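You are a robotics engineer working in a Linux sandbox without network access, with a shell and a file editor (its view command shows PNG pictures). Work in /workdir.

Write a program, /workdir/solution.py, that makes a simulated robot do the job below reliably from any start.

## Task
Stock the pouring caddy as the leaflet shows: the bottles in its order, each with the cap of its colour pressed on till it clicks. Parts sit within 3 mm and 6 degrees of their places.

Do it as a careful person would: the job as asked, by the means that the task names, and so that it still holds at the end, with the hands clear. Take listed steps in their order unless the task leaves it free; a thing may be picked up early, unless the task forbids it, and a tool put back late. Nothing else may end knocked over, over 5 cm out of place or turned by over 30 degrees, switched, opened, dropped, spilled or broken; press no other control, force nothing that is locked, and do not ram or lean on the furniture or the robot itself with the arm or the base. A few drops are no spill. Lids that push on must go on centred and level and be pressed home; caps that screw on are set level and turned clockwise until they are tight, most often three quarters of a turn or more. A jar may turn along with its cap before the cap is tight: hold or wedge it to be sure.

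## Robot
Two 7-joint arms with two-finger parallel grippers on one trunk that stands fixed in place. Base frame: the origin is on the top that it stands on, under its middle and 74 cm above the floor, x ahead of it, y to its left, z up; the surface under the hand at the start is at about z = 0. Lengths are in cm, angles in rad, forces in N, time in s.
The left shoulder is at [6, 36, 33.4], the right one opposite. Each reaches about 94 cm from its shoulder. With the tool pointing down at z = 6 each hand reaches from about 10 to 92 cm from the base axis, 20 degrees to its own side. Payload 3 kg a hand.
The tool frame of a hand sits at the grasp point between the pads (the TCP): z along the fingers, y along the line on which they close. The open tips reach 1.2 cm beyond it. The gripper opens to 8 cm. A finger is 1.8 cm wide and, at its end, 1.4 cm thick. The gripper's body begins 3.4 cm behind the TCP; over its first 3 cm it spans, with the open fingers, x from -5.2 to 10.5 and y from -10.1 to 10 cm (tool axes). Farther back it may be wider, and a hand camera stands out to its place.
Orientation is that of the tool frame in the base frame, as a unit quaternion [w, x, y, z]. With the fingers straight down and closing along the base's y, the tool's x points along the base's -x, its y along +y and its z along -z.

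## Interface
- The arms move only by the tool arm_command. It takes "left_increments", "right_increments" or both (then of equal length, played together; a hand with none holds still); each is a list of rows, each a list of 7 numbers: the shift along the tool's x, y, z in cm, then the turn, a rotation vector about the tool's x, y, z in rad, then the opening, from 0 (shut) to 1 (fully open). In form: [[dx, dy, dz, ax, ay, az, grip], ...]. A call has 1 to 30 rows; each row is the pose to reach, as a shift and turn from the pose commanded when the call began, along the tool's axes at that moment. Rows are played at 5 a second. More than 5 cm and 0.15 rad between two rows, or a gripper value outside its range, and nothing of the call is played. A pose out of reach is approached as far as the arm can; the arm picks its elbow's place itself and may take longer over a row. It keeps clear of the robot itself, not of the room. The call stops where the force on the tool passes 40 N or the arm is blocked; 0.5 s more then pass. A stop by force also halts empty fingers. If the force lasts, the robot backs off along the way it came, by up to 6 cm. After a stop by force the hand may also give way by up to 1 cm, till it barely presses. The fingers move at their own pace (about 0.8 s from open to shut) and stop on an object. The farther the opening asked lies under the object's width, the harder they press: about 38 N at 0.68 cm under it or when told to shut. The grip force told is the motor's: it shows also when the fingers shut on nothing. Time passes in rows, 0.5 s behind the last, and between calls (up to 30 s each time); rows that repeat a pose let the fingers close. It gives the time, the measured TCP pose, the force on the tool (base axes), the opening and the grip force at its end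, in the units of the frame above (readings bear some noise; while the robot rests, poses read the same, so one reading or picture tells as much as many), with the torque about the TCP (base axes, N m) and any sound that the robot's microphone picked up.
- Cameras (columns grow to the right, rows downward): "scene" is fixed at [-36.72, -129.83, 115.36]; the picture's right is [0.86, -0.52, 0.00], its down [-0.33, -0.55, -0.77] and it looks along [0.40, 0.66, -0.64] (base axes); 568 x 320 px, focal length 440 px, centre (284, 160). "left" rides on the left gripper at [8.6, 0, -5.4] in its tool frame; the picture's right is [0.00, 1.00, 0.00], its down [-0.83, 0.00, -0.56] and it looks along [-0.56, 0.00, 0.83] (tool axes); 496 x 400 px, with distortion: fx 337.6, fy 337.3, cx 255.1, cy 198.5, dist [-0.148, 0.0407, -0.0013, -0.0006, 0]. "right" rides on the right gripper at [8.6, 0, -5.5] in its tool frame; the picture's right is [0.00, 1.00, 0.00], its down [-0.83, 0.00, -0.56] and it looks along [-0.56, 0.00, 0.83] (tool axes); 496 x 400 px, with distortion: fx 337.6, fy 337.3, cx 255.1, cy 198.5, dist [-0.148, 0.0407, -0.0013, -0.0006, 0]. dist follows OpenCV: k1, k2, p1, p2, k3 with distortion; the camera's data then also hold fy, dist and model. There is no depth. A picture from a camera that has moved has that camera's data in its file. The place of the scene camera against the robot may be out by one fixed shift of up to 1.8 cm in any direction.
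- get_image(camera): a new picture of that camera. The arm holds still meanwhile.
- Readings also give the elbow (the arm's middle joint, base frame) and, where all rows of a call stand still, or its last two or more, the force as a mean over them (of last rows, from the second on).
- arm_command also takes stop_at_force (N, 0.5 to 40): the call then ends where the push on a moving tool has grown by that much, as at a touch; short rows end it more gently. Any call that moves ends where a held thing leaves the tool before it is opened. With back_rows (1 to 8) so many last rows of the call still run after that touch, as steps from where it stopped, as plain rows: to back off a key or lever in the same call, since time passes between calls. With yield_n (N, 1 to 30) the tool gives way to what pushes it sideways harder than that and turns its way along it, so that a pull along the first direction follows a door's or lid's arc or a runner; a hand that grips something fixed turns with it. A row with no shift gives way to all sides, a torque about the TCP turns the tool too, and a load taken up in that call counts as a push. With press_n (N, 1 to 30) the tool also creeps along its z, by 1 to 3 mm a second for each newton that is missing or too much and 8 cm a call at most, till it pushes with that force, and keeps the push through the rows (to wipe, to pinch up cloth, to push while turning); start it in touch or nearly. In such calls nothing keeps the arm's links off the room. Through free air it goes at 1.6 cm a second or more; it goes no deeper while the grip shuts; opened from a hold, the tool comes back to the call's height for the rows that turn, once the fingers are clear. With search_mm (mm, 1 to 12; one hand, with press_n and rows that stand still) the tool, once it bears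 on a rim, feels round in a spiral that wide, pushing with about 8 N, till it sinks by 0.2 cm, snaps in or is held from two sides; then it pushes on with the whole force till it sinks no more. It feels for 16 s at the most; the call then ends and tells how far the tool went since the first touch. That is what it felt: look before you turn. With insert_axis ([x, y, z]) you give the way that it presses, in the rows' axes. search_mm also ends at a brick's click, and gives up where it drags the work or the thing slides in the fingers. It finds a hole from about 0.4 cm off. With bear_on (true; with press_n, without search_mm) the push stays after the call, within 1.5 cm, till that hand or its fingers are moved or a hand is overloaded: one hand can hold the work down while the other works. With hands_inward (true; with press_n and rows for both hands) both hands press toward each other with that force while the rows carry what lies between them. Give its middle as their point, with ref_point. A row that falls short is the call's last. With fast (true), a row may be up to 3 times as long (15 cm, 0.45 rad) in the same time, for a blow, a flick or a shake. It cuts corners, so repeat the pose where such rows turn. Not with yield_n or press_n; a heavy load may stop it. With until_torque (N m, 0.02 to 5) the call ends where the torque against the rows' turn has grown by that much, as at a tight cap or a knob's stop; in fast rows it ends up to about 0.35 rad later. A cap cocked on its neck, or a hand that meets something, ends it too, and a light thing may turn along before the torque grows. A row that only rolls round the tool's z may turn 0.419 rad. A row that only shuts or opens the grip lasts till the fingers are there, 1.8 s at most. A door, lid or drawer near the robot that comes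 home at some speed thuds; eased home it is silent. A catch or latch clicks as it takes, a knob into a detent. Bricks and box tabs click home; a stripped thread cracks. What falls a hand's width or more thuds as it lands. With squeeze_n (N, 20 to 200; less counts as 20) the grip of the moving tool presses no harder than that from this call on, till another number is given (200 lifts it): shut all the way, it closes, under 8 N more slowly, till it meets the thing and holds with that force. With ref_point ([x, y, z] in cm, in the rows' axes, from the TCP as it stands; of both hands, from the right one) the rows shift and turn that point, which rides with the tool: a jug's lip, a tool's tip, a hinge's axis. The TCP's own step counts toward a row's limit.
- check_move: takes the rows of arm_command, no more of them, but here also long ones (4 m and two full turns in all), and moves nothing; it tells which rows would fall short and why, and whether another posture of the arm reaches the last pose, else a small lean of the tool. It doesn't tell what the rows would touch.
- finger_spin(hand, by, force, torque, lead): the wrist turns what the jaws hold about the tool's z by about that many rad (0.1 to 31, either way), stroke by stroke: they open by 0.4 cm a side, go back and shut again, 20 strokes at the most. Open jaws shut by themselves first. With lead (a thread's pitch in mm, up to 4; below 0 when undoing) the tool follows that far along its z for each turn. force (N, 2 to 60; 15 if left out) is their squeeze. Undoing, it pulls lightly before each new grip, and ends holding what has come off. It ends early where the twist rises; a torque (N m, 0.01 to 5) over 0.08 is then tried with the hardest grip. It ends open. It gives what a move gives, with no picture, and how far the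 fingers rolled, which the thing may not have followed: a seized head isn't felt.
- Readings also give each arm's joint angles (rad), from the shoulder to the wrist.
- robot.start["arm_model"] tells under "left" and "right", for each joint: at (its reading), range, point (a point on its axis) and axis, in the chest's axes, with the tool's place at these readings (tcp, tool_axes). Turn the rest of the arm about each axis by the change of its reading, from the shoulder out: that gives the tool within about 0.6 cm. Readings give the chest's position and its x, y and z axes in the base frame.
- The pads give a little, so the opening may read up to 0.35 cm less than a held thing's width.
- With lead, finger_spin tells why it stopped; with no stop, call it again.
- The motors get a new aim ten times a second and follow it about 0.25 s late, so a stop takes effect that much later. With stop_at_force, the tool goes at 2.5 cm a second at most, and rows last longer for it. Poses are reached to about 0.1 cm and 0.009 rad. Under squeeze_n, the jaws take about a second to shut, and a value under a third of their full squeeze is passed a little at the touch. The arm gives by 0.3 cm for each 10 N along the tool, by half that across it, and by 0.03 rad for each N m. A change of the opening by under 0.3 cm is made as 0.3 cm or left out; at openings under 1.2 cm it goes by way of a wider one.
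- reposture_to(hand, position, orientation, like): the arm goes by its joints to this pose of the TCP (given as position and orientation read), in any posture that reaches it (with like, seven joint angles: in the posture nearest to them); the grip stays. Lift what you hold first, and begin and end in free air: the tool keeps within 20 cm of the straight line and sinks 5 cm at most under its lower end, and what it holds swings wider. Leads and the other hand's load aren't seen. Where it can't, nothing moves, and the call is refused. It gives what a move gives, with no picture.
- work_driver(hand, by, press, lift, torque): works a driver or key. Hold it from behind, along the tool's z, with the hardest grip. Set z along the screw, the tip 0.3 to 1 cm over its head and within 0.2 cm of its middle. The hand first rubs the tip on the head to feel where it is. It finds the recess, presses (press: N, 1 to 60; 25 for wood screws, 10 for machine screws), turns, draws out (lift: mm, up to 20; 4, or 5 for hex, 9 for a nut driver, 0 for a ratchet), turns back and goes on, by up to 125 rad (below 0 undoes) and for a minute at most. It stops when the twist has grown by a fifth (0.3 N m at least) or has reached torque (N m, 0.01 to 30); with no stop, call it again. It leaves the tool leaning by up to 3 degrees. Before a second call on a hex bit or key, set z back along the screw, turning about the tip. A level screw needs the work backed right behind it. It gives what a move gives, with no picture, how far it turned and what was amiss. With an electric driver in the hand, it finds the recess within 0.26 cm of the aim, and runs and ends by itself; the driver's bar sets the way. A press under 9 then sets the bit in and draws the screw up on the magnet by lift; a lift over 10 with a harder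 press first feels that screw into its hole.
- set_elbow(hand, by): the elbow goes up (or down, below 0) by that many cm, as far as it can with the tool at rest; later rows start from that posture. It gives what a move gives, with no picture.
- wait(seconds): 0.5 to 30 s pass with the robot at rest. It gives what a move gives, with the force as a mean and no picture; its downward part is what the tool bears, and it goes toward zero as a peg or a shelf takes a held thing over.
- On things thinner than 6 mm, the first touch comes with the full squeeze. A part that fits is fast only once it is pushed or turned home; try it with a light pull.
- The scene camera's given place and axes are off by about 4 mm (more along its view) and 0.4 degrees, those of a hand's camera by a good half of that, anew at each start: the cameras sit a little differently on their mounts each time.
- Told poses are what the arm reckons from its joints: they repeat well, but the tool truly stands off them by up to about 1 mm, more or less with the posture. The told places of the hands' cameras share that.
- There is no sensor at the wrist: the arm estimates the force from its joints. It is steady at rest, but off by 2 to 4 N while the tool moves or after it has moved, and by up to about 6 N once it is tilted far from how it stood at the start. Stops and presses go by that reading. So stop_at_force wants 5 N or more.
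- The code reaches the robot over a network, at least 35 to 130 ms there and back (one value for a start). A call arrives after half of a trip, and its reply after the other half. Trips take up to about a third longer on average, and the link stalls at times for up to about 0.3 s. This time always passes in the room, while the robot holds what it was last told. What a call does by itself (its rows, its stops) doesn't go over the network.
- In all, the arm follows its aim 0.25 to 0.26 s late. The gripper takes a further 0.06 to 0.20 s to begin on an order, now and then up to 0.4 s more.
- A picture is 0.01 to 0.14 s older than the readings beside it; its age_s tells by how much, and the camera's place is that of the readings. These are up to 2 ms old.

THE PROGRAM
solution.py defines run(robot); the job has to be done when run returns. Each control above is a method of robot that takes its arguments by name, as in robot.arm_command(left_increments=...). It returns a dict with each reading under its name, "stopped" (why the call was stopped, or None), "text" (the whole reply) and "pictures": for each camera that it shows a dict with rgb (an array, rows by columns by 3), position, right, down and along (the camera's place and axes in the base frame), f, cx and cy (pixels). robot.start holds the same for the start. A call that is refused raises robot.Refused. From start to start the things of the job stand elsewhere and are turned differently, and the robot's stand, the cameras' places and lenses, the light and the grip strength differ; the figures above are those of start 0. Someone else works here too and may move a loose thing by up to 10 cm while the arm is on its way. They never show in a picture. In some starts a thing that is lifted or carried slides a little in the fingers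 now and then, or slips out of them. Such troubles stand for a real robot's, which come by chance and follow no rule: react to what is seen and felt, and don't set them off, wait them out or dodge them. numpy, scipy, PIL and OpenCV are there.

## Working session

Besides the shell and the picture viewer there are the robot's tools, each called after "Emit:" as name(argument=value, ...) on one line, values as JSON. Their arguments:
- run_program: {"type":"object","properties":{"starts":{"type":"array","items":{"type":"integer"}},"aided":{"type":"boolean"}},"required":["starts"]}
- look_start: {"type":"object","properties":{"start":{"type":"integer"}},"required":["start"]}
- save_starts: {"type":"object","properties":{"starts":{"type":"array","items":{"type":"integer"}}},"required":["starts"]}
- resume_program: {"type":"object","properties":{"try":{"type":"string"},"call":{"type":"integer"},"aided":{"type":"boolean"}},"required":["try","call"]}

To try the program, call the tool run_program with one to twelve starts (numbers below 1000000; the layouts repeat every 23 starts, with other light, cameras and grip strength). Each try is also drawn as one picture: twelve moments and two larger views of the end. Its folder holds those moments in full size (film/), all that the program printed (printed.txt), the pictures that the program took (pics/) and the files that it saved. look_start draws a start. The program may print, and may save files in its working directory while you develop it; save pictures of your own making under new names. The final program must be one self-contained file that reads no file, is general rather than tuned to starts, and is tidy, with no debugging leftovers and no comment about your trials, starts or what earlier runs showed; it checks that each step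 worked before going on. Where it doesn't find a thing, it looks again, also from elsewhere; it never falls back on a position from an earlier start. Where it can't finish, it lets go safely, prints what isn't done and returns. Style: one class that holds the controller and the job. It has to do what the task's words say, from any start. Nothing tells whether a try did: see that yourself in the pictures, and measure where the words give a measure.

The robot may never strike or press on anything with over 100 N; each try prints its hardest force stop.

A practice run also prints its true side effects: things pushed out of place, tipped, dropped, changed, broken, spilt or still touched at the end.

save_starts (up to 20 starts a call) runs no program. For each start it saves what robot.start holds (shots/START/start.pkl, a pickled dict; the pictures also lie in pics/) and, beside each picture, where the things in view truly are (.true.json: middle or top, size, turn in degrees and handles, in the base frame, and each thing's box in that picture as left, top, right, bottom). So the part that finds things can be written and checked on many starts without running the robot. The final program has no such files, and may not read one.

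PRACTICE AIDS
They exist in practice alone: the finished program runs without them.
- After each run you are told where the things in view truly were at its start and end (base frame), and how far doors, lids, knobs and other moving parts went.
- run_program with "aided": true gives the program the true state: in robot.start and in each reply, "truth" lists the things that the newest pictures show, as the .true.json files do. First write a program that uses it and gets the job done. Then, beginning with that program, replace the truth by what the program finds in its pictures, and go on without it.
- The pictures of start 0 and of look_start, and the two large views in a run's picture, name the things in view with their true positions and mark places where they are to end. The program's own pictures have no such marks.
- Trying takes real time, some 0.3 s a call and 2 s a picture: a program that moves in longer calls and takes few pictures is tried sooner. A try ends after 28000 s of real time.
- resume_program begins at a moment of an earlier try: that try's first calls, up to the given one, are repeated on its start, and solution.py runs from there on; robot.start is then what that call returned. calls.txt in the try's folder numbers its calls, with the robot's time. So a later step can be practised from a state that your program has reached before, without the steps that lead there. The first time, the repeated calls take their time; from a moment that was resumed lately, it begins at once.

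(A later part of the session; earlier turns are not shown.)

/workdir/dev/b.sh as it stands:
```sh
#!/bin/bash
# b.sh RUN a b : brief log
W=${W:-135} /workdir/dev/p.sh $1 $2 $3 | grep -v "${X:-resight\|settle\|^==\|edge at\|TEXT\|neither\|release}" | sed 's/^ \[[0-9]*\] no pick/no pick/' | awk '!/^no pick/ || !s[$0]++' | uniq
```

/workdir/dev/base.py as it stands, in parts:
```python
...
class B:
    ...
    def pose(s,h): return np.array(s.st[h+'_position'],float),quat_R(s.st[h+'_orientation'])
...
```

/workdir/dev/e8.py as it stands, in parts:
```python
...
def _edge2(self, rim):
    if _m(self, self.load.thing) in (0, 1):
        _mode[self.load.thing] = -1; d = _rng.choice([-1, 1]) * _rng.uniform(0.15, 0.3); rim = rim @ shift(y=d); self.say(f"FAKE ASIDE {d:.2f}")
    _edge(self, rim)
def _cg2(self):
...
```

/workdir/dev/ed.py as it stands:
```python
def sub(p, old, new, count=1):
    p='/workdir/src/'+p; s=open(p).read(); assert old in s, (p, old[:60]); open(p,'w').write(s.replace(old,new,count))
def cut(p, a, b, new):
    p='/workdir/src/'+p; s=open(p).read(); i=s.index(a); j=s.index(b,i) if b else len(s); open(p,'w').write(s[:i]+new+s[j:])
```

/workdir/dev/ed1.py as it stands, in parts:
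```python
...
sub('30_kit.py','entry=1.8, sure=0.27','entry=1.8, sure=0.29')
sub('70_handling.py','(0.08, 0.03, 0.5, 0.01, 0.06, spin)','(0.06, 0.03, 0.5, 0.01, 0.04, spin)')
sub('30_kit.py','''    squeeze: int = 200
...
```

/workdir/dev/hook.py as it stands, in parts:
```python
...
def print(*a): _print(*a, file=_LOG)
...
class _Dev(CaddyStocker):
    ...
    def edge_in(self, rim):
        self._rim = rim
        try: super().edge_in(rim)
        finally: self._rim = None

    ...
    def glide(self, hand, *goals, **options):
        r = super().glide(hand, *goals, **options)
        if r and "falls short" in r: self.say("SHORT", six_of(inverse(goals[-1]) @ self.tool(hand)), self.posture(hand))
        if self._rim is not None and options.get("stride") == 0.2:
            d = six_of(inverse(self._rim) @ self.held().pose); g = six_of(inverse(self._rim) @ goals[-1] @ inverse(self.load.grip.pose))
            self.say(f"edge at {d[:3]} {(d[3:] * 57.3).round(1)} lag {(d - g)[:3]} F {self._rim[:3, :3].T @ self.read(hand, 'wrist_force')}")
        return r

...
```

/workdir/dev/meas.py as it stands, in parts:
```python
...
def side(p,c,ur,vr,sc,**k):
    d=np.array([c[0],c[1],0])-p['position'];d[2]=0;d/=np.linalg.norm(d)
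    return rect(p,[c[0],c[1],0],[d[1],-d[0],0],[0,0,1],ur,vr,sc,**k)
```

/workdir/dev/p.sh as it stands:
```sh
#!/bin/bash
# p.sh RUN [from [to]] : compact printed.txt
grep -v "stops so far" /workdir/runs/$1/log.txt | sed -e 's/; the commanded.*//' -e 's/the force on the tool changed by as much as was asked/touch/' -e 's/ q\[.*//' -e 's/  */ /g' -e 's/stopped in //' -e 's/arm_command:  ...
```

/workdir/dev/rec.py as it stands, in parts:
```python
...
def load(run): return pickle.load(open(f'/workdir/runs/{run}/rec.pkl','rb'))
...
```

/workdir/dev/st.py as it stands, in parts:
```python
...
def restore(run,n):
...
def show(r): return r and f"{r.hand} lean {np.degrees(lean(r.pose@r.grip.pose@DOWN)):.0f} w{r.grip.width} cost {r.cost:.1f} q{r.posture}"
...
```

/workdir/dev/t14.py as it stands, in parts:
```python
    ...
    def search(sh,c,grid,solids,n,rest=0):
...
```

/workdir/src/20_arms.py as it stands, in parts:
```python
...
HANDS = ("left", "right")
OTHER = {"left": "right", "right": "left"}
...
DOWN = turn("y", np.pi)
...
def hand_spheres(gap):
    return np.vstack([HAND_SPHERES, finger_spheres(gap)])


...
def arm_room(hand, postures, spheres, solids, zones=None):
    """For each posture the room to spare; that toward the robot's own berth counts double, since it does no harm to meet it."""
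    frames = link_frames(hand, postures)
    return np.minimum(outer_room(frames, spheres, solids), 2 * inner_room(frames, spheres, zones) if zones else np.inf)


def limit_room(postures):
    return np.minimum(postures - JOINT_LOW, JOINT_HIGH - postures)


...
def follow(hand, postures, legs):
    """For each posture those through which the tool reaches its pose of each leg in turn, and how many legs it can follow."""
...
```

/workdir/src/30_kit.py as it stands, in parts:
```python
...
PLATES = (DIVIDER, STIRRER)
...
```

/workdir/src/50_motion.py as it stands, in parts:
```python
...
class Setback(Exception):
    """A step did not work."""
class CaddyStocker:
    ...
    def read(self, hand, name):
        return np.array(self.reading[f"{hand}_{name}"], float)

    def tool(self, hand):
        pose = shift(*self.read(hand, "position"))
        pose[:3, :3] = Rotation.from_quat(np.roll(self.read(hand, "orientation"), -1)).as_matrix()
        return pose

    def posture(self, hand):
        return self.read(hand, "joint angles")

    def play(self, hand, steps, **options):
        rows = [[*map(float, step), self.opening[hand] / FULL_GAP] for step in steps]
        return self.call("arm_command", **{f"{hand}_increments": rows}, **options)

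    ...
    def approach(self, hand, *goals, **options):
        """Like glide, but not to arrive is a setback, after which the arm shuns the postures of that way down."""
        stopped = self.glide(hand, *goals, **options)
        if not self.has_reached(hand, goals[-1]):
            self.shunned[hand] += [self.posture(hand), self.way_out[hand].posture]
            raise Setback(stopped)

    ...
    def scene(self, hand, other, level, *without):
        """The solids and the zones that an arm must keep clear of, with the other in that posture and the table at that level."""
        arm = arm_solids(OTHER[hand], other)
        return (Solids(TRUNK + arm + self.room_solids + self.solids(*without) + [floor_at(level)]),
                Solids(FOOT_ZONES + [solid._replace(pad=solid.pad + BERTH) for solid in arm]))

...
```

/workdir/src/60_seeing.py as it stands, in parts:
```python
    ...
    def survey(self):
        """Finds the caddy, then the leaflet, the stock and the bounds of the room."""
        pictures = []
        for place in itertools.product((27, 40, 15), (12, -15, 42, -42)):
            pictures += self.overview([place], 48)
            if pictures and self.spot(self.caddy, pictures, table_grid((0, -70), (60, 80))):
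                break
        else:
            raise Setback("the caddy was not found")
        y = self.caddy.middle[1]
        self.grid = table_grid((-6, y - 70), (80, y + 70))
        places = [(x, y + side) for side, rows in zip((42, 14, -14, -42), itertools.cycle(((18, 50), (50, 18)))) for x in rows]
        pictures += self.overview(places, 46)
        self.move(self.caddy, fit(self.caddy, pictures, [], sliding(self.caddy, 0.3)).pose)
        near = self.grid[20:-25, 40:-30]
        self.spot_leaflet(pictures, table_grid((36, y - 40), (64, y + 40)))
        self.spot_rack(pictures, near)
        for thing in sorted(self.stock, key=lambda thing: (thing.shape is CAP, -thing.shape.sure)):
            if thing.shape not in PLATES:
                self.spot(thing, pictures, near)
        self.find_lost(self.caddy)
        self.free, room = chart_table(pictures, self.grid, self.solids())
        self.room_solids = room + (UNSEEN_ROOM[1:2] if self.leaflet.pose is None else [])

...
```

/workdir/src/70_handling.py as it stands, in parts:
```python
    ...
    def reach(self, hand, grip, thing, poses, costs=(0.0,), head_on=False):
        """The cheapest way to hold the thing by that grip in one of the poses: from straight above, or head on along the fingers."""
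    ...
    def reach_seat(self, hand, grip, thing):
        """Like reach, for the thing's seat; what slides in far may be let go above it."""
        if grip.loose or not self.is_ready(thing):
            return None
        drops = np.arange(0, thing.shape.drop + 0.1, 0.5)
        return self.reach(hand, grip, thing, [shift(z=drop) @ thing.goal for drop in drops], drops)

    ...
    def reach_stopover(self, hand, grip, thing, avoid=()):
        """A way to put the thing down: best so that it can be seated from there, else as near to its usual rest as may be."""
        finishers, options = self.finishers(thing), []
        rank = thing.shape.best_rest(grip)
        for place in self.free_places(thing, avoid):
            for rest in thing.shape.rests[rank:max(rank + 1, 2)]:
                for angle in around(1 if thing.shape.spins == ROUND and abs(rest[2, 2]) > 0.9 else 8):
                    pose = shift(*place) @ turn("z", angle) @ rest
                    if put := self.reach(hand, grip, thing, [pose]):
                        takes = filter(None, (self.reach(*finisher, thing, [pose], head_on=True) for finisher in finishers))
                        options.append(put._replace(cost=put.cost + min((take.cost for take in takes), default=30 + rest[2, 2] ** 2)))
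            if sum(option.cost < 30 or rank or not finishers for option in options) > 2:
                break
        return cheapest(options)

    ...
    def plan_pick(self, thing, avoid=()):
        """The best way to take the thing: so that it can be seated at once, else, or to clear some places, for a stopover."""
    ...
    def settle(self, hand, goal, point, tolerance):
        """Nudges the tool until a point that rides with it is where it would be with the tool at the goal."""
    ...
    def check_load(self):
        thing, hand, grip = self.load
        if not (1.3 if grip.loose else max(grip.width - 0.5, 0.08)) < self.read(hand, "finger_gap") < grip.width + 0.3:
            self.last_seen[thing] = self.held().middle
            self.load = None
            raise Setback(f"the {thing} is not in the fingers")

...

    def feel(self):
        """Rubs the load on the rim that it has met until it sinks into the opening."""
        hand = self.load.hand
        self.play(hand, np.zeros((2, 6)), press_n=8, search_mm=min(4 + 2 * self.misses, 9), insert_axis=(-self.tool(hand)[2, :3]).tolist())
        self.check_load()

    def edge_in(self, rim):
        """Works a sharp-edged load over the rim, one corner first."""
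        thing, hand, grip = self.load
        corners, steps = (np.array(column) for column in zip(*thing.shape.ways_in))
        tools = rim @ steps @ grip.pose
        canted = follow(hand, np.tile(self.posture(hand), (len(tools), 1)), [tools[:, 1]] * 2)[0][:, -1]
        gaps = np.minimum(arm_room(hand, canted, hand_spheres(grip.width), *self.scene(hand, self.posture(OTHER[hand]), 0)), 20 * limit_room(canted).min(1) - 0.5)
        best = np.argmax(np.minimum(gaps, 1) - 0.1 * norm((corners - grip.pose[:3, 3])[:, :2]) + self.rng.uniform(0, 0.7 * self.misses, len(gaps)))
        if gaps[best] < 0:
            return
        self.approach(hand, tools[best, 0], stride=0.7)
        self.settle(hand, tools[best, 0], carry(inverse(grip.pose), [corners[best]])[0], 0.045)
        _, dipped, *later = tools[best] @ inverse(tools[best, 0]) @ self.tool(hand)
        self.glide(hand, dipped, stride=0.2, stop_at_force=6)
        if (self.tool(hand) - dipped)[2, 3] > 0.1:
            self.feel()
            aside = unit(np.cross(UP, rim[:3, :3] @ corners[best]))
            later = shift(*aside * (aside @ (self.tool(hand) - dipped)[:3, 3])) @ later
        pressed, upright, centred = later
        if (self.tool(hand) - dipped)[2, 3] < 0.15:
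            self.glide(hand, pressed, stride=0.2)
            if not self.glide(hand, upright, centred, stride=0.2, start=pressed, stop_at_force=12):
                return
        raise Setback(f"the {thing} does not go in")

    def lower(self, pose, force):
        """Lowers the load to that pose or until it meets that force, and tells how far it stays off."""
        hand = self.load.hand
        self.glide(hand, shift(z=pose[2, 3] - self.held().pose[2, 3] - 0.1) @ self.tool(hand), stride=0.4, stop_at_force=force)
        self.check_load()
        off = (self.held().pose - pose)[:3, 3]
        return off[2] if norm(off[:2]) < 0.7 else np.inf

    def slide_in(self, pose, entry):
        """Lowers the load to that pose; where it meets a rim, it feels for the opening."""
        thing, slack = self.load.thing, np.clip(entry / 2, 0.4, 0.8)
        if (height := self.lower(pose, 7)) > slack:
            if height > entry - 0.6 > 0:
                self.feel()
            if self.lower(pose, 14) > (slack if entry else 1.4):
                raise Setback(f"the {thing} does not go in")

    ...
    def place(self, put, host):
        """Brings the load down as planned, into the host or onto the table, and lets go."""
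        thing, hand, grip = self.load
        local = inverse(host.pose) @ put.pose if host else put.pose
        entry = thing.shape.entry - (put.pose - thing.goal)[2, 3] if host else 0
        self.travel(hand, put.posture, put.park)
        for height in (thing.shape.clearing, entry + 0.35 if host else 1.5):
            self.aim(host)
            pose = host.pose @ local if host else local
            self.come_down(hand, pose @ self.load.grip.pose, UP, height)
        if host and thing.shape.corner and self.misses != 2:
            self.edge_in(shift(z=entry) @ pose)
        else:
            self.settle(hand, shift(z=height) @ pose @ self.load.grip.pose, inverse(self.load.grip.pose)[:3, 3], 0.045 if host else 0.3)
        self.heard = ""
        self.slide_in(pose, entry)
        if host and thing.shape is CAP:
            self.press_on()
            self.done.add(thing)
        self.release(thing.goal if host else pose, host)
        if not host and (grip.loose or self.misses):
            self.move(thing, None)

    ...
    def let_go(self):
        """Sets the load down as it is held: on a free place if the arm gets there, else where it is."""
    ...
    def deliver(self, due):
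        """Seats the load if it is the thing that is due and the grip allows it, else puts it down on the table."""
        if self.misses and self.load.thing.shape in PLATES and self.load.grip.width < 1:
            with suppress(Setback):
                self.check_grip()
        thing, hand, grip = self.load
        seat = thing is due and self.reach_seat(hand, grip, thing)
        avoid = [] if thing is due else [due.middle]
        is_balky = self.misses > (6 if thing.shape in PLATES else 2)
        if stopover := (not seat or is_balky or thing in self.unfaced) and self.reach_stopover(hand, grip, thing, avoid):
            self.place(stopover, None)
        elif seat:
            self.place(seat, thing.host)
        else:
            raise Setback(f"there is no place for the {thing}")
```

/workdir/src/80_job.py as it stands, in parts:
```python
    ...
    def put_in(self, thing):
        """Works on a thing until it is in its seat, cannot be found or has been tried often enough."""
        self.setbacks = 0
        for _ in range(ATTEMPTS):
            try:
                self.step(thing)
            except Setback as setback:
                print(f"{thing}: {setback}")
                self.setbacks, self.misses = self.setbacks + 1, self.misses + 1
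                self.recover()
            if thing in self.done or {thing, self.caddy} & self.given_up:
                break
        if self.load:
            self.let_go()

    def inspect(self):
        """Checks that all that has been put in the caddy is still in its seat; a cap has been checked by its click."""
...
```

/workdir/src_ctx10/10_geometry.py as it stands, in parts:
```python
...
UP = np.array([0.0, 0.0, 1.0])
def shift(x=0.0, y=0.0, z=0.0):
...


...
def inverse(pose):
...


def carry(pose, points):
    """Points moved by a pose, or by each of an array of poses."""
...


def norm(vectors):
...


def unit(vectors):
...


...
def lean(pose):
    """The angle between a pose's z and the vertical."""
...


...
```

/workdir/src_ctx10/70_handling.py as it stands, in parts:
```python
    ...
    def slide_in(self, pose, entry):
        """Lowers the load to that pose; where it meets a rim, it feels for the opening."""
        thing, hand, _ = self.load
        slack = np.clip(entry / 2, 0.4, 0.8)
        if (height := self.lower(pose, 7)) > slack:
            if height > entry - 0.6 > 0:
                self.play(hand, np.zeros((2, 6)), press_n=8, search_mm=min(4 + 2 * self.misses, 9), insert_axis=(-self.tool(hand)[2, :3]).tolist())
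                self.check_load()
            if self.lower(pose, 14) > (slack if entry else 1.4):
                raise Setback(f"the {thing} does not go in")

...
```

```bash
cd /workdir; for x in "8 113 190" "9 143 172" "20 82 170" "22 146 182" "0 137 258" "13 82 135" "16 78 110"; do set -- $x; echo "--- $1"; X='resight\|settle\|^==\|edge at\|TEXT\|neither\|release\|aim' W=165 dev/b.sh 021_start$1 $2 $3 | head -16; done
```

```text
--- 8
 [114] HEARD thud
 [115] SLIP at [47.42 13.59 16.37]
teal divider: the teal divider is not in the fingers
 [127] locate teal divider [0.03 0.72] [50.77 19.34 0.15] lean 90 level True base None teal divider err [-0.13 0.04 -0.05] tilt 90 cpu 7
no pick for teal divider [50.77 19.34 0.15]
 [127] pick purple bottle [40.58 21.17 4.9 ] left lean 0 w2.26 cost 0.8
 [136] put stopover [34. -9.44 0. ] cost 1.5
no pick for teal divider [50.87 19.32 0.15]
 [147] pick yellow bottle [41.8 30.13 4.9 ] left lean 0 w2.26 cost 1.3
 [156] put stopover [42. 54.56 0. ] cost 1.8
 [164] STOP row 4 (left hand): touch
no pick for teal divider [50.92 19.33 0.15]
 [167] pick green bottle [41.94 37.27 4.9 ] left lean 0 w2.26 cost 1.4
 [176] put stopover [30. 58.56 0. ] cost 4.4
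 [185] STOP row 5 (left hand): touch
no pick for teal divider [50.88 19.37 0.15]
--- 9
 [144] HEARD thud
 [145] SLIP at [40.16 50.58 15.67]
teal divider: the teal divider is not in the fingers
 [157] locate teal divider [0.03 0.66] [45.35 50.33 0.97] lean 91 level False base None teal divider err [0.05 0.03 0.17] tilt 89 cpu 9
no pick for teal divider [45.35 50.33 0.97]
 [157] pick green cap [39.94 34.37 0.85] right lean 8 w2.8 cost 8.8
teal divider: there is no place for the green cap
--- 20
 [83] SLIP at [44. 14.58 15.14]
teal divider: the teal divider is not in the fingers
 [96] locate teal divider [0.02 0.71] [48.65 13.07 1.5 ] lean 90 level False base None teal divider err [-0.05 -0.03 0. ] tilt 91 cpu 7
no pick for teal divider [48.65 13.07 1.5 ]
 [96] pick yellow cap [45.69 -6.62 0.85] right lean 14 w2.8 cost 9.6
 [105] put stopover [21.15 -23.76 0.85] cost 42.6
 [136] locate yellow cap [0. 0.62] [22.4 -23.17 0.85] lean 90 level True base None cpu 7
 [136] pick blue cap [41.55 -6.99 0.85] left lean 45 w1.7 cost 6.3
 [146] put stopover [30. 51.89 0.85] cost 34.7
 [152] STOP row 8 (left hand): the held thing left the tool
teal divider: the blue cap is not in the fingers
 [168] locate blue cap [0. 0.68] [29.52 50.25 0.85] lean 90 level True base None cpu 8
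 [168] pick teal divider [44.02 9.43 3.8 ] right lean 18 w0.3 cost 4.8
--- 22
 [147] HEARD thud
 [148] SLIP at [45.75 50.72 16.59]
teal divider: the teal divider is not in the fingers
 [160] locate teal divider [0.04 0.65] [51.6 53.09 1.56] lean 108 level False base None teal divider err [-0. -0.21 0.16] tilt 105 cpu 8
no pick for teal divider [51.6 53.09 1.56]
 [160] pick orange bottle [41.54 70.75 4.9 ] left lean 0 w2.26 cost 0.7
 [169] put stopover [30. 92.91 0. ] cost 1.2
no pick for teal divider [51.39 53.09 1.46]
 [180] pick birch stirrer [46.76 45.74 6.25] left lean 40 w0.3 cost 3.8
--- 0
 [138] SLIP at [46.2 -16.37 18.22]
birch stirrer: the birch stirrer is not in the fingers
 [159] locate birch stirrer [0.34 0.62] [46.28 -8.65 3.61] lean 82 level False base None birch stirrer err [0.08 -0.05 0.81] tilt 90 cpu 8
no pick for birch stirrer [46.28 -8.65 3.61]
 [159] pick purple bottle [46.53 5.25 4.9 ] left lean 0 w2.26 cost 1.0
 [168] put stopover [30. 12.34 0. ] cost 3.9
 [179] STOP row 4 (left hand): touch
no pick for birch stirrer [46.39 -8.33 3.42]
 [182] pick orange cap [45.77 -26.85 0.85] left lean 0 w1.7 cost 6.9
 [194] put stopover [37.15 29.19 0.85] cost 35.1
 [207] pick red bottle [40.02 10.92 4.9 ] left lean 0 w2.26 cost 1.7
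 [217] put stopover [50. 32.34 0. ] cost 2.2
 [228] pick birch stirrer [46.4 -8.33 3.35] left lean 38 w1.8 cost 9.5
birch stirrer: the birch stirrer is not in the fingers
 [255] locate birch stirrer [0.39 0.58] [46.3 -8.26 3.84] lean 76 level False base None birch stirrer err [0.1 0.34 1.04] tilt 90 cpu 7
no pick for birch stirrer [46.3 -8.26 3.84]
--- 13
 [83] SLIP at [45.46 25.62 15.71]
teal divider: the teal divider is not in the fingers
 [100] locate teal divider [0.21 0.53] [46.32 25.66 4.2 ] lean 44 level False base None teal divider err [-0.08 0.06 0. ] tilt 46 cpu 7
no pick for teal divider [46.32 25.66 4.2 ]
 [100] pick orange bottle [47.27 40.59 4.9 ] left lean 0 w2.26 cost 0.9
 [109] put stopover [34. 63.9 0. ] cost 1.9
 [120] pick teal divider [46.35 25.66 4.15] left lean 27 w0.3 cost 5.3
 [129] put seat [26.4 28.26 2.4 ] cost 9.6
 [132] REFUSED reposture_to it found no way there; nothing moved
teal divider: the arm strays from its way
--- 16
 [79] SLIP at [44.64 5.64 14.54]
teal divider: the teal divider is not in the fingers
 [93] locate teal divider [0.64 0.52] [44.67 5.74 3.79] lean 0 level False base wood rack teal divider err [-0.03 0.14 -0.01] tilt 1 cpu 8
 [93] pick teal divider [44.67 5.74 3.79] right lean 12 w0.3 cost 4.3
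 [102] put seat [28.03 8.31 2.9 ] cost 3.6
```

```bash
cd /workdir; echo; X='resight\|settle\|^==\|TEXT\|neither\|release' W=165 dev/b.sh 021_start8 262 365 | head -40; echo ---9;  X='resight\|settle\|^==\|TEXT\|neither\|release\|aim' W=165 dev/b.sh 021_start9 200 530 | head -50
```

```text
 [264] aim [0.57 0.58 0.53] gap 0.30 dgrip [0. -0. -0.] [0.05 -0.01 0.05] dhost [-0.06 0.16 0. ] birch stirrer err [-0.22 -0.24 -0.08] tilt 6 brown caddy err [-0.03 
 [267] aim [0.71 0.77 0.77] gap 0.30 dgrip [0. -0. -0.] [0.09 -0.08 0.04] dhost [0. -0.06 0. ] birch stirrer err [-0.18 -0.27 -0.04] tilt 6 brown caddy err [-0.02 0.
 [271] STOP row 4 (left hand): touch
 [271] edge at [0.2 -0.02 0.27] [0.1 -19.2 -0.1] lag [-0.03 -0. 0.37] F [-0.89 1.36 4.1 ]
 [272] STOP row 2 (left hand): it sank and bears again, or is held from two sides
 [273] edge at [-0.11 -0.24 -0.01] [0.3 -19.9 -0. ] lag [0.16 0.09 0.08] F [2.95 3.07 0. ]
 [274] edge at [-0.09 -0.26 -0.81] [0.2 0.1 -0.1] lag [-0.07 0.07 0.02] F [-0.13 1.35 1.2 ]
 [280] seated birch stirrer True [0.55 0.48 0.52] [0. 0.01 0. -0.62 -0.02 0.09] birch stirrer err [-0.06 0.19 -0.05] tilt 1
 [280] pick birch stirrer [48.78 -1.24 6.25] left lean 0 w1.8 cost 2.6
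 [289] put seat [11.31 -3.72 1.1 ] cost 3.6
 [292] REFUSED reposture_to it found no way there; nothing moved
birch stirrer: the arm strays from its way
 [295] put seat [11.31 -3.72 1.1 ] cost 3.9
 [300] aim [0.72 0.75 0.75] gap 1.75 dgrip [-0.01 -0. -0.03] [0.36 -0.56 -0.02] dhost [0.08 0.01 0. ] birch stirrer err [-0.09 0.04 -0.03] tilt 1 brown caddy err [0.
 [303] aim [0.55 0.57 0.56] gap 1.75 dgrip [-0. 0. -0.02] [-0.13 0.2 0.01] dhost [0.01 -0.06 0. ] birch stirrer err [-0.04 0.1 -0.02] tilt 1 brown caddy err [0.07 0.
 [304] FAKE ASIDE 0.21
 [308] STOP row 4 (left hand): touch
 [308] edge at [-0.25 -0.04 0.07] [-0.1 18.9 0.4] lag [0.01 -0.01 0.22] F [-1.84 -0.01 1.5 ]
 [310] edge at [0.12 0.5 -0.04] [0.1 19.3 0.8] lag [-0.12 0.03 0.1 ] F [-4.72 -0.12 7. ]
 [311] STOP row 4 (left hand): touch
 [311] edge at [0.2 0.41 -0.08] [-0. 16.3 0.8] lag [0.19 -0.05 0.81] F [-0.16 -1.69 3.9 ]
birch stirrer: the birch stirrer does not go in
 [312] put seat [11.42 -3.8 1.1 ] cost 3.9
 [315] aim [0.38 0.42 0.43] gap 1.73 dgrip [0.01 0.01 0.03] [-0.81 0.17 -0.04] dhost [0.04 0.02 0. ] birch stirrer err [0.39 -0.08 0.02] tilt 7 brown caddy err [0.11
 [318] aim [0.48 0.55 0.53] gap 1.73 dgrip [0. 0. 0.01] [0.01 -0.41 -0. ] dhost [-0.04 -0.01 0. ] birch stirrer err [0.47 -0.12 -0.03] tilt 7 brown caddy err [0.07 0
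 [324] STOP row 3 (left hand): touch
 [326] STOP row 3 (left hand): touch
birch stirrer: the birch stirrer does not go in
 [327] put seat [11.44 -3.8 1.1 ] cost 5.3
 [330] aim [0.35 0.42 0.38] gap 1.73 dgrip [0.01 -0.01 0.02] [0.29 -0.29 -0.04] dhost [0. 0.01 0. ] birch stirrer err [0.61 -0.34 -0.08] tilt 11 brown caddy err [0.0
 [333] aim [0.29 0.48 0.5 ] gap 1.73 dgrip [-0.02 -0.01 0. ] [0.9 -7.79 0.18] dhost [-0.04 -0.01 0. ] birch stirrer err [0.1 -0.01 -0. ] tilt 11 brown caddy err [0.0
 [337] edge at [-0.18 -0.01 -0.05] [0.2 19. -0.2] lag [0.06 -0.03 -0.01] F [-0.61 -1.66 1.6 ]
 [338] edge at [0.24 0.11 -0.05] [0.2 19. -0.2] lag [-0.01 0.08 -0.01] F [-1.51 -1.06 1.8 ]
 [339] STOP row 7 (left hand): touch
 [339] edge at [0.29 0.08 -0.13] [0.3 11.9 0.2] lag [0.31 0.06 0.66] F [0.24 0.21 5.9 ]
birch stirrer: the birch stirrer does not go in
 [340] SHORT [-0.26 -0.43 1.2 -0.02 0.01 0.01] [-0.24 -0.15 1.58 2.3 -2.86 -0.57 0.77]
 [340] put seat [11.41 -3.8 1.1 ] cost 8.8
 [344] REFUSED reposture_to it found no way there; nothing moved
 [352] aim [0.45 0.48 0.48] gap 1.73 dgrip [-0. 0.01 -0.01] [-0.61 -1.51 -0.14] dhost [-0.1 -0. 0. ] birch stirrer err [-0.12 0.1 -0.01] tilt 2 brown caddy err [-0.0
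---9
 [202] SLIP at [40.02 45.51 17.89]
birch stirrer: the birch stirrer is not in the fingers
 [220] locate birch stirrer [0.56 0.44] [39.95 45.62 6.27] lean 0 level False base wood rack birch stirrer err [0.05 0.02 -0.03] tilt 0 cpu 8
 [220] pick birch stirrer [39.95 45.62 6.27] right lean 40 w1.8 cost 7.0
 [229] put seat [25.03 34.28 1.1 ] cost 6.4
 [240] SHORT [0.33 2.24 0.3 0.18 0. -0.14] [0.99 1.33 0.52 0.53 0.1 1.69 -1.92]
birch stirrer: the right arm falls short
 [241] put seat [25.11 34.24 1.1 ] cost 6.0
 [250] SHORT [0.28 2.24 0.48 0.18 0. -0.16] [1.1 1.35 0.17 0.43 0.43 1.75 -1.99]
birch stirrer: the right arm falls short
 [251] put seat [25.08 34.3 1.1 ] cost 6.6
 [264] STOP row 4 (right hand): touch
 [266] STOP row 4 (right hand): touch
birch stirrer: the birch stirrer does not go in
 [267] put seat [25.1 34.27 1.1 ] cost 7.1
 [275] SHORT [0.32 2.29 0.44 0.18 0. -0.17] [0.82 1.46 1.13 0.58 -0.43 1.69 -1.81]
birch stirrer: the right arm falls short
 [276] put seat [25.1 34.27 1.1 ] cost 9.7
 [291] edge at [-0.19 -0.01 0.03] [-0.2 19.2 0.3] lag [-0.06 0.02 0.18] F [-0.1 0.1 2.2]
 [293] edge at [0.35 -0.09 -0.16] [-0.5 18.9 0.6] lag [-0.03 -0.14 -0.01] F [-4.49 0.39 7.4 ]
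 [294] STOP row 15 (right hand): touch
 [294] edge at [0.37 -0.11 -0.26] [-0.5 1.9 0.3] lag [0.23 -0.16 0.59] F [-0.86 -1.46 1.9 ]
birch stirrer: the birch stirrer does not go in
 [295] put seat [25.12 34.28 1.1 ] cost 6.0
 [304] edge at [-0.2 0.05 -0.05] [-0.2 18.9 0.1] lag [0.06 0.06 0.02] F [2.11 0.22 3.3 ]
 [305] edge at [0.1 -0.03 -0.07] [-0. 19.3 0.1] lag [-0.14 -0.02 0. ] F [-0.64 1.43 3. ]
 [306] STOP row 17 (right hand): touch
 [306] edge at [0.14 0.02 -0.26] [0.1 -0.5 0.3] lag [0.15 0.03 0.56] F [0.02 0.5 1.7 ]
birch stirrer: the birch stirrer does not go in
 [307] put seat [25.14 34.2 1.1 ] cost 7.8
birch stirrer: no free way for the right arm
 [307] put seat [25.14 34.2 1.1 ] cost 10.0
birch stirrer: no free way for the right arm
 [307] put seat [25.14 34.2 1.1 ] cost 10.2
birch stirrer: no free way for the right arm
 [307] put seat [25.14 34.2 1.1 ] cost 16.2
 [315] SHORT [0.41 2.39 0.4 0.19 0. -0.17] [1.09 1.26 0.11 0.59 0.54 1.71 -2.03]
birch stirrer: the right arm falls short
 [316] put seat [25.14 34.19 1.1 ] cost 8.0
 [325] SHORT [0.4 2.49 0.41 0.19 0. -0.18] [1.23 1.4 -0.49 0.38 1.11 1.86 -2.06]
birch stirrer: the right arm falls short
 [343] REFUSED reposture_to it found no way there; nothing moved
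 [353] locate birch stirrer [0. 0.13] False cpu 6
 [363] locate birch stirrer [0. 0.19] False cpu 7
 [373] locate birch stirrer [0.28 0.32] False cpu 7
 [384] locate birch stirrer [0.24 0.29] False cpu 11
 [395] locate birch stirrer [0.19 0.34] [42.55 60.37 5.67] lean 124 level False base None birch stirrer err [2.85 19.67 -0.63] tilt 2 cpu 8
 [395] pick birch stirrer [39.77 40.63 6.25] right lean 40 w1.8 cost 7.1
birch stirrer: the birch stirrer is no longer where it was
 [416] locate birch stirrer [0.24 0.35] [37.93 44.53 2.65] lean 90 level True base None birch stirrer err [-1.77 3.83 -3.65] tilt 2 cpu 6
```

```bash
cd /workdir; export OMP_NUM_THREADS=1; cat > dev/slips.py <<'EOF'
import sys,glob,re,pickle,numpy as np
for d in sorted(sum((glob.glob(f'/workdir/runs/{p}_start*') for p in sys.argv[1:]),[])):
    try: L=open(d+'/log.txt').read().split('\n'); rec=pickle.load(open(d+'/rec.pkl','rb'))
    except Exception as e: continue
    cur=None;picks=0;out=[];pn=0
    for l in L:
        m=re.match(r' +\[(\d+)\] pick (\w+ [a-z ]+) \[',l)
        if m: cur=m.group(2);picks+=1;pn=int(m.group(1))
        m=re.match(r' +\[(\d+)\] STOP (\w+).*\((\w+) hand\).*left the tool',l) or re.match(r' +\[(\d+)\] STOP (\w+).*()left the tool',l)
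        if m:
            n=int(m.group(1))-rec['first']; r=rec['log'][n][2]; h=m.group(3) or rec['log'][n][1].get('hand')
            k=max(i for i in range(n) if 'squeeze_n' in rec['log'][i][1]); p0=np.array(rec['log'][k][2][h+'_position']); p=np.array(r[h+'_position'])
            out.append(f"#{picks} {cur} +{n-k} dz{p[2]-p0[2]:.1f} dxy{np.linalg.norm((p-p0)[:2]):.0f}")
    print(d.split('/')[-1],picks,'|',' | '.join(out[:5]))
EOF
python3 dev/slips.py 012 013 014 016 017 018
```

```text
014_start0 46 | #11 green cap +1 dz9.6 dxy0
014_start1 38 | 
014_start10 37 | 
014_start11 49 | #3 yellow bottle +3 dz17.3 dxy16 | #5 orange bottle +1 dz9.0 dxy0
014_start2 35 | #29 wood stirrer +28 dz2.0 dxy22
014_start3 43 | #41 sky measuring cup +1 dz10.4 dxy0
014_start4 29 | 
014_start5 33 | 
014_start6 46 | 
014_start7 35 | 
014_start8 41 | #11 yellow cap +1 dz13.7 dxy0
014_start9 48 | 
016_start1 21 | 
016_start10 18 | 
016_start13 17 | 
016_start16 18 | 
016_start18 19 | 
016_start20 17 | 
016_start4 9 | 
016_start5 9 | 
016_start6 18 | 
016_start8 22 | 
017_start1 82 | #8 yellow bottle +1 dz8.7 dxy0 | #43 teal divider +1 dz1.4 dxy0 | #48 teal divider +1 dz6.8 dxy0 | #59 birch stirrer +1 dz4.9 dxy0 | #65 teal divider +1 dz11.1 dxy0
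017_start15 33 | 
017_start18 36 | 
017_start20 41 | #7 purple bottle +1 dz6.0 dxy0 | #15 red cap +1 dz9.5 dxy2 | #18 yellow cap +1 dz14.2 dxy0 | #36 sky measuring cup +1 dz9.1 dxy0
017_start5 53 | 
017_start6 48 | 
018_start0 37 | #6 blue bottle +1 dz5.2 dxy0 | #20 orange cap +1 dz9.9 dxy0
018_start10 29 | 
018_start11 28 | 
018_start14 32 | 
018_start19 60 | 
018_start2 28 | #10 red cap +3 dz23.4 dxy38
018_start22 23 | #13 orange cap +2 dz16.3 dxy33
018_start3 28 | #13 purple cap +1 dz6.7 dxy1
018_start4 60 | #2 red bottle +1 dz4.4 dxy1 | #5 purple bottle +1 dz7.4 dxy1 | #16 yellow cap +1 dz6.2 dxy2 | #25 teal divider +8 dz22.0 dxy4 | #26 teal divider +1 dz1.7 dxy0
018_start7 28 | 
018_start8 25 | #1 green bottle +1 dz3.3 dxy0 | #5 purple bottle +1 dz5.2 dxy0
018_start9 25 | 
```

```bash
cd /workdir; sed -n '/^def follow/,$p' src/20_arms.py; sed -n '/^def solve_postures/,/^def follow/p' src/20_arms.py | tail -14; X='resight\|settle\|^==\|TEXT\|neither\|release' W=165 dev/b.sh 021_start8 352 390 | head -12
```

```text
def follow(hand, postures, legs):
    """For each posture those through which the tool reaches its pose of each leg in turn, and how many legs it can follow."""
    path, sound = [], []
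    for goals in legs:
        for _ in range(2):
            frames = link_frames(hand, postures)
            tools = frames[:, 8]
            error = np.c_[(goals - tools)[:, :3, 3] / 100, np.cross(tools[:, :3, :3], goals[:, :3, :3], axis=1).sum(2) / 2]
            axes = frames[:, 1:8, :3, 2] * JOINT_SIGN[hand][:, None]
            levers = np.dstack([np.cross(axes, tools[:, None, :3, 3] - frames[:, 1:8, :3, 3]) / 100, axes])
            step = (levers @ np.linalg.solve(np.swapaxes(levers, 1, 2) @ levers + 1e-4 * np.eye(6), error[..., None]))[..., 0]
            postures = postures + step
        path.append(postures)
        sound.append((np.abs(step).max(1) < 0.02) & (limit_room(postures).min(1) > 0.03))
    return np.stack(path, axis=1), np.cumprod(sound, axis=0).sum(0)


                               np.arctan2(side * axes[:, 2, 1], -side * axes[:, 2, 0]), elbow, fifth, sixth, last])
    middle = (JOINT_LOW + JOINT_HIGH) / 2
    postures = ((np.vstack(found) - JOINT_ZERO[hand]) * JOINT_SIGN[hand] - middle + np.pi) % (2 * np.pi) - np.pi + middle
    allowed = limit_room(postures).min(1) > 0.04
    return postures[allowed], np.tile(index, 4)[allowed]


def posture_cost(postures, start):
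    """Low for postures that are near the start, far from the limits and not contorted."""
    return (0.5 * np.abs(postures - start).max(-1) + 1.5 * np.exp(-limit_room(postures) / 0.12).sum(-1)
            + np.abs(postures) @ (0.05, 0.1, 0.25, 0, 0.15, 0, 0))


def follow(hand, postures, legs):
 [352] aim [0.45 0.48 0.48] gap 1.73 dgrip [-0. 0.01 -0.01] [-0.61 -1.51 -0.14] dhost [-0.1 -0. 0. ] birch stirrer err [-0.12 0.1 -0.01] tilt 2 brown caddy err [-0.0
 [355] aim [0.64 0.66 0.66] gap 1.73 dgrip [0. -0. 0.] [-0.11 0.33 -0.08] dhost [0. 0.01 0. ] birch stirrer err [-0.13 0.06 -0.05] tilt 1 brown caddy err [-0.07 0.04
 [359] edge at [-0.21 -0.05 -0.07] [0.2 18.9 0.2] lag [0.02 -0.06 0.03] F [-1.33 -0.98 1.1 ]
 [360] edge at [-0.04 -0.02 -0.09] [0.2 18.8 0.2] lag [-0.31 -0.03 0.01] F [-1.92 -1.12 0.3 ]
 [361] STOP row 2 (left hand): touch
 [361] edge at [-0.76 0.1 0.19] [0.3 19.4 0. ] lag [-0.78 0.09 1.03] F [-2.2 -1.23 1.6 ]
birch stirrer: the birch stirrer does not go in
birch stirrer: there is no place for the birch stirrer
 [384] seated white split cup True [0.55 0.55 0.21] [-0.14 0.05 -0.01 0.07 0.6 -0.03] 
 [384] seated teal divider True [0.48 0.15 0.04] [-0. 0.12 -0.01 0.96 -0.69 -0.52] 
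 [384] seated birch stirrer True [0.58 0.54 0.47] [0.01 0.13 0. 0.54 0.63 -0.65] 
```

```bash
cd /workdir; cat > /tmp/l.py <<'EOF'
import glob,re,collections
R=collections.defaultdict(list)
for d in glob.glob('/workdir/runs/018_start*')+glob.glob('/workdir/runs/017_start*'):
    L=open(d+'/log.txt').read().split('\n'); cur=None
    for i,l in enumerate(L):
        if l.startswith('== '): cur=' '.join(l.split()[-1:])
        if 'edge at' in l and 'settle' in L[i-1] and 'edge at' in L[i+1]:
            z=float(re.search(r'lag \[([^\]]*)\]',l).group(1).split()[2]); ok='edge at' in L[i+2] and 'does not' not in L[i+3]
            R[cur,ok].append(z)
for k in sorted(R): print(k,len(R[k]),sorted(R[k])[-8:])
EOF
python3 /tmp/l.py
```

```text
('canvas', False) 3 [0.01, 0.05, 0.06]
('canvas', True) 16 [-0.02, -0.02, -0.02, -0.01, -0.0, 0.04, 0.04, 0.04]
('cup', False) 2 [0.01, 0.02]
('cup', True) 34 [0.04, 0.04, 0.05, 0.05, 0.06, 0.06, 0.06, 0.08]
('divider', False) 2 [-0.03, -0.02]
('divider', True) 26 [0.01, 0.01, 0.02, 0.02, 0.06, 0.06, 0.09, 0.11]
('stirrer', False) 6 [0.06, 0.14, 0.16, 0.18, 0.19, 0.23]
('stirrer', True) 28 [0.03, 0.03, 0.04, 0.04, 0.05, 0.07, 0.07, 0.1]
```

```bash
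cd /workdir; cat > /tmp/e.py <<'EOF'
from ed import *
cut('70_handling.py','    def feel(self):','    def lower(self, pose, force):','''    def edge_in(self, rim):
        """Works a sharp-edged load over the rim, one corner first; where that meets the rim, it tries a little to the side.

        Tells if the arm had the room to cant the load.
        """
        thing, hand, grip = self.load
        corners, steps = (np.array(column) for column in zip(*thing.shape.ways_in))
        tools = rim @ steps @ grip.pose
        canted = follow(hand, np.tile(self.posture(hand), (len(tools), 1)), [tools[:, 1]] * 2)[0][:, -1]
        gaps = np.minimum(arm_room(hand, canted, hand_spheres(grip.width), *self.scene(hand, self.posture(OTHER[hand]), 0)), 20 * limit_room(canted).min(1) - 1)
        gaps[follow(hand, canted, [tools[:, 1]])[1] == 0] = -9
        if gaps.max() < 0:
            return False
        merits = np.minimum(gaps, 1) - 0.1 * norm((corners - grip.pose[:3, 3])[:, :2]) + self.rng.uniform(0, 0.7 * self.misses, len(gaps))
        best = np.argmax(merits - 99 * (gaps < 0))
        aside = unit(np.cross(UP, rim[:3, :3] @ corners[best]))
        for count, offset in enumerate(self.rng.normal(0, 0.04 * min(self.misses, 3)) + np.array((0, 0.1, -0.1, 0.2, -0.2, 0.3, -0.3))):
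            goal = shift(*offset * aside) @ tools[best, 0]
            self.approach(hand, shift(z=0.5 * bool(count)) @ self.tool(hand), goal, stride=0.7)
            self.settle(hand, goal, carry(inverse(grip.pose), [corners[best]])[0], 0.045)
            _, dipped, pressed, upright, centred = tools[best] @ inverse(tools[best, 0]) @ self.tool(hand)
            if not self.glide(hand, dipped, stride=0.2, stop_at_force=6) and (self.tool(hand) - dipped)[2, 3] < 0.125:
                self.glide(hand, pressed, stride=0.2, start=dipped)
                if not self.glide(hand, upright, centred, stride=0.2, start=pressed, stop_at_force=12):
                    return True
                break
        raise Setback(f"the {thing} does not go in")

''')
sub('70_handling.py','''        thing, slack = self.load.thing, np.clip(entry / 2, 0.4, 0.8)''','''        thing, hand, _ = self.load
        slack = np.clip(entry / 2, 0.4, 0.8)''')
sub('70_handling.py','''            if height > entry - 0.6 > 0:
                self.feel()
''','''            if height > entry - 0.6 > 0 and thing.shape not in PLATES:
                self.play(hand, np.zeros((2, 6)), press_n=8, search_mm=min(4 + 2 * self.misses, 9), insert_axis=(-self.tool(hand)[2, :3]).tolist())
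                self.check_load()
''')
sub('70_handling.py','''        if host and thing.shape.corner and self.misses != 2:
            self.edge_in(shift(z=entry) @ pose)
        else:
''','''        is_canted = host and thing.shape.corner and (self.misses != 2 or thing.shape in PLATES)
        if not (is_canted and self.edge_in(shift(z=entry) @ pose)):
''')
sub('70_handling.py',' in PLATES and self.load.grip.width < 1:',' in PLATES:')
sub('70_handling.py','''        else:
            raise Setback(f"there is no place for the {thing}")''','''        else:
            self.let_go()
            raise Setback(f"there was no good place for the {thing}")''')
sub('70_handling.py','''                    if put := self.reach(hand, grip, thing, [pose]):
                        takes = filter(None, (self.reach(*finisher, thing, [pose], head_on=True) for finisher in finishers))
                        options.append(put._replace(cost=''','''                    if put := self.reach(hand, grip, thing, [pose, shift(z=0.3) @ pose], (0, 3)):
                        takes = filter(None, (self.reach(*finisher, thing, [pose], head_on=True) for finisher in finishers))
                        options.append(put._replace(cost=''')
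EOF
cd dev; PYTHONPATH=. python3 /tmp/e.py; cd ..; sed -i 's/try: super().edge_in(rim)/try: return super().edge_in(rim)/' dev/hook.py; sed -i 's/^    _edge(self, rim)/    return _edge(self, rim)/' dev/e8.py; cat dev/t60.py | head -40; cat dev/st.py | head -60
```

```text
from st import *
run,n,i=sys.argv[1],int(sys.argv[2]),int(sys.argv[3])
c=restore(run,n); t=c.stock[i]; print(t,t.middle)
for w in (2.8,5,7.1):
    t0=time.process_time(); print(w,[show(p) for p in c.snatches(t,w)],round(time.process_time()-t0,1))
t0=time.process_time(); print(show(c.plan_pick(t)),time.process_time()-t0)
"restore(RUN, n): controller as it was at the last step start <= n"
from v import *
import time
_runs={}
def restore(run,n):
    R=_runs.get(run) or _runs.setdefault(run,Run(run)); n=max(k for k in R.states if k<=n); st=R.states[n]
    c=CaddyStocker(type('R',(),dict(start=st['reading']))); T=c.things
    for t,(pose,base) in zip(T,st['things']): t.pose,t.base=pose,None if base is None else T[base]
    c.mount,c.wood,c.opening=st['mount'],st['wood'],dict(st['opening'])
    c.done,c.last_seen={T[i] for i in st['done']},{T[i]:v for i,v in st['last_seen'].items()}
    c.room_solids=[Solid(*s) for s in st['room']]; c.grid=table_grid(st['grid'][0],st['grid'][1]+CELL/2)
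    c.free=np.unpackbits(st['free'])[:c.grid[...,0].size].reshape(c.grid.shape[:2]).astype(bool)
    c.pad_views={h:[Picture({**st['data'],'rgb':np.zeros((400,496,3),np.uint8)},'left',np.eye(4),CAMERA,[])]*5 for h in HANDS}
    return c
def show(r): return r and f"{r.hand} lean {np.degrees(lean(r.pose@r.grip.pose@DOWN)):.0f} w{r.grip.width} cost {r.cost:.1f} q{r.posture}"
def topview(c,path='/workdir/pics/m.png',S=7,marks=()):
    lo=c.grid[0,0,:2]; hi=c.grid[-1,-1,:2]; g=table_grid(lo,hi,1/S*2)
    im=cv2.resize(np.uint8(c.free*60+120),g.shape[1::-1],interpolation=0)[...,None].repeat(3,2)
    for z,col in ((0.8,(230,200,120)),(4.5,(200,120,60)),(8,(200,40,40)),(20,(60,0,90))):
        r=Solids(c.solids()+c.room_solids+TRUNK).room((g+z*UP).reshape(-1,1,3),np.zeros(1)).reshape(g.shape[:2]); im[r<0]=col
    for m in marks: cv2.circle(im,tuple(np.int32((np.array(m[:2])-lo)[::-1]*S/2)),7,(0,255,0),1)
    im=cv2.resize(im[::-1,::-1],None,fx=1.6,fy=1.6); cv2.imwrite(path,im[...,::-1]); return im
```

```bash
cd /workdir/dev; export OMP_NUM_THREADS=1 OPENBLAS_NUM_THREADS=1; python3 build.py final >/dev/null; cat > t72.py <<'EOF'
from st import *
for run,n,i in (('021_start1',110,13),('021_start5',140,13),('021_start5',230,14),('021_start8',130,13),('021_start9',160,14),('021_start20',100,13),('021_start22',170,14),('021_start0',170,18)):
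    c=restore(run,n); t=c.stock[i]
    if t.pose is None or t.base:
        c=restore(run,n+25); t=c.stock[i]
    for o in c.stock:
        if o is not t: o.base=o.host; c.done.add(o); o.pose=o.goal
    t0=time.process_time()
    seats=[(h,round(np.degrees(lean(g.pose@DOWN)))) for h in HANDS for g in t.shape.spare_grips if c.reach_seat(h,g,t)]
    picks=[(h,round(np.degrees(lean(g.pose@DOWN)))) for h in HANDS for g in t.shape.spare_grips+list(t.shape.grips) if c.reach(h,g,t,[t.pose],head_on=True)]
    print(run,t.middle,'rel',carry(inverse(c.rack.pose),[t.middle])[0],'n',t.pose[2,:3],'\n  ',show(c.plan_pick(t)),'\n   seats',sorted(set(seats)),'\n   picks',sorted(set(picks)))
EOF
python3 t72.py
```

```text
021_start1 [43.87 12.21  1.43] rel [-12.64   0.23   1.43] n [-0.06  0.92 -0.39] 
   None 
   seats [('left', 10), ('left', 25), ('left', 40), ('left', 45), ('right', 10), ('right', 25), ('right', 40), ('right', 45)] 
   picks []
021_start5 [38.45 17.41  0.15] rel [-12.73  -9.28   0.15] n [-0.  1.  0.] 
   None 
   seats [('left', 10), ('left', 25), ('left', 40), ('left', 45), ('right', 10), ('right', 25), ('right', 40), ('right', 45)] 
   picks []
021_start5 [52.14  8.88  1.53] rel [-4.35  4.51  1.53] n [ 0.68 -0.74 -0.01] 
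   None 
   seats [('left', 10), ('left', 25), ('left', 40), ('right', 10), ('right', 25)] 
   picks []
021_start8 [50.87 19.32  0.15] rel [-12.99   3.34   0.15] n [ 0.  1. -0.] 
   None 
   seats [('left', 10), ('left', 25), ('left', 40), ('left', 45), ('right', 10), ('right', 25), ('right', 40), ('right', 45)] 
   picks []
021_start9 [45.35 50.33  0.97] rel [-2.42  5.17  0.97] n [ 0.25  0.97 -0.02] 
   None 
   seats [('left', 10), ('left', 25), ('left', 40), ('left', 45), ('left', 52), ('left', 60)] 
   picks []
021_start20 [48.65 13.07  1.5 ] rel [-6.14  4.62  1.5 ] n [-0.66  0.75 -0.01] 
   None 
   seats [('left', 10), ('left', 25), ('left', 40), ('left', 45), ('right', 10), ('right', 25), ('right', 40), ('right', 45)] 
   picks []
021_start22 [51.58 53.09  1.49] rel [-3.42  6.08  1.49] n [-0.45  0.86 -0.27] 
   None 
   seats [('left', 10), ('left', 25), ('left', 40), ('left', 45), ('left', 52), ('left', 60)] 
   picks []
021_start0 [46.39 -8.33  3.42] rel [-5.59 -0.05  3.42] n [-0.47  0.88  0.06] 
   None 
   seats [('left', 10), ('left', 25), ('left', 40), ('left', 45), ('left', 52), ('left', 60), ('right', 10), ('right', 25), ('right', 40), ('right', 45), ('right', 52), ('right', 60)] 
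   picks []
```

```bash
cd /workdir; python3 dev/build.py dev; python3 dev/lint.py solution.py | head -5
```

```text
2162 lines
unused _zlib
unused _b64
unknown attrs {'states', 't0', 'FAR', 'notes'}
```

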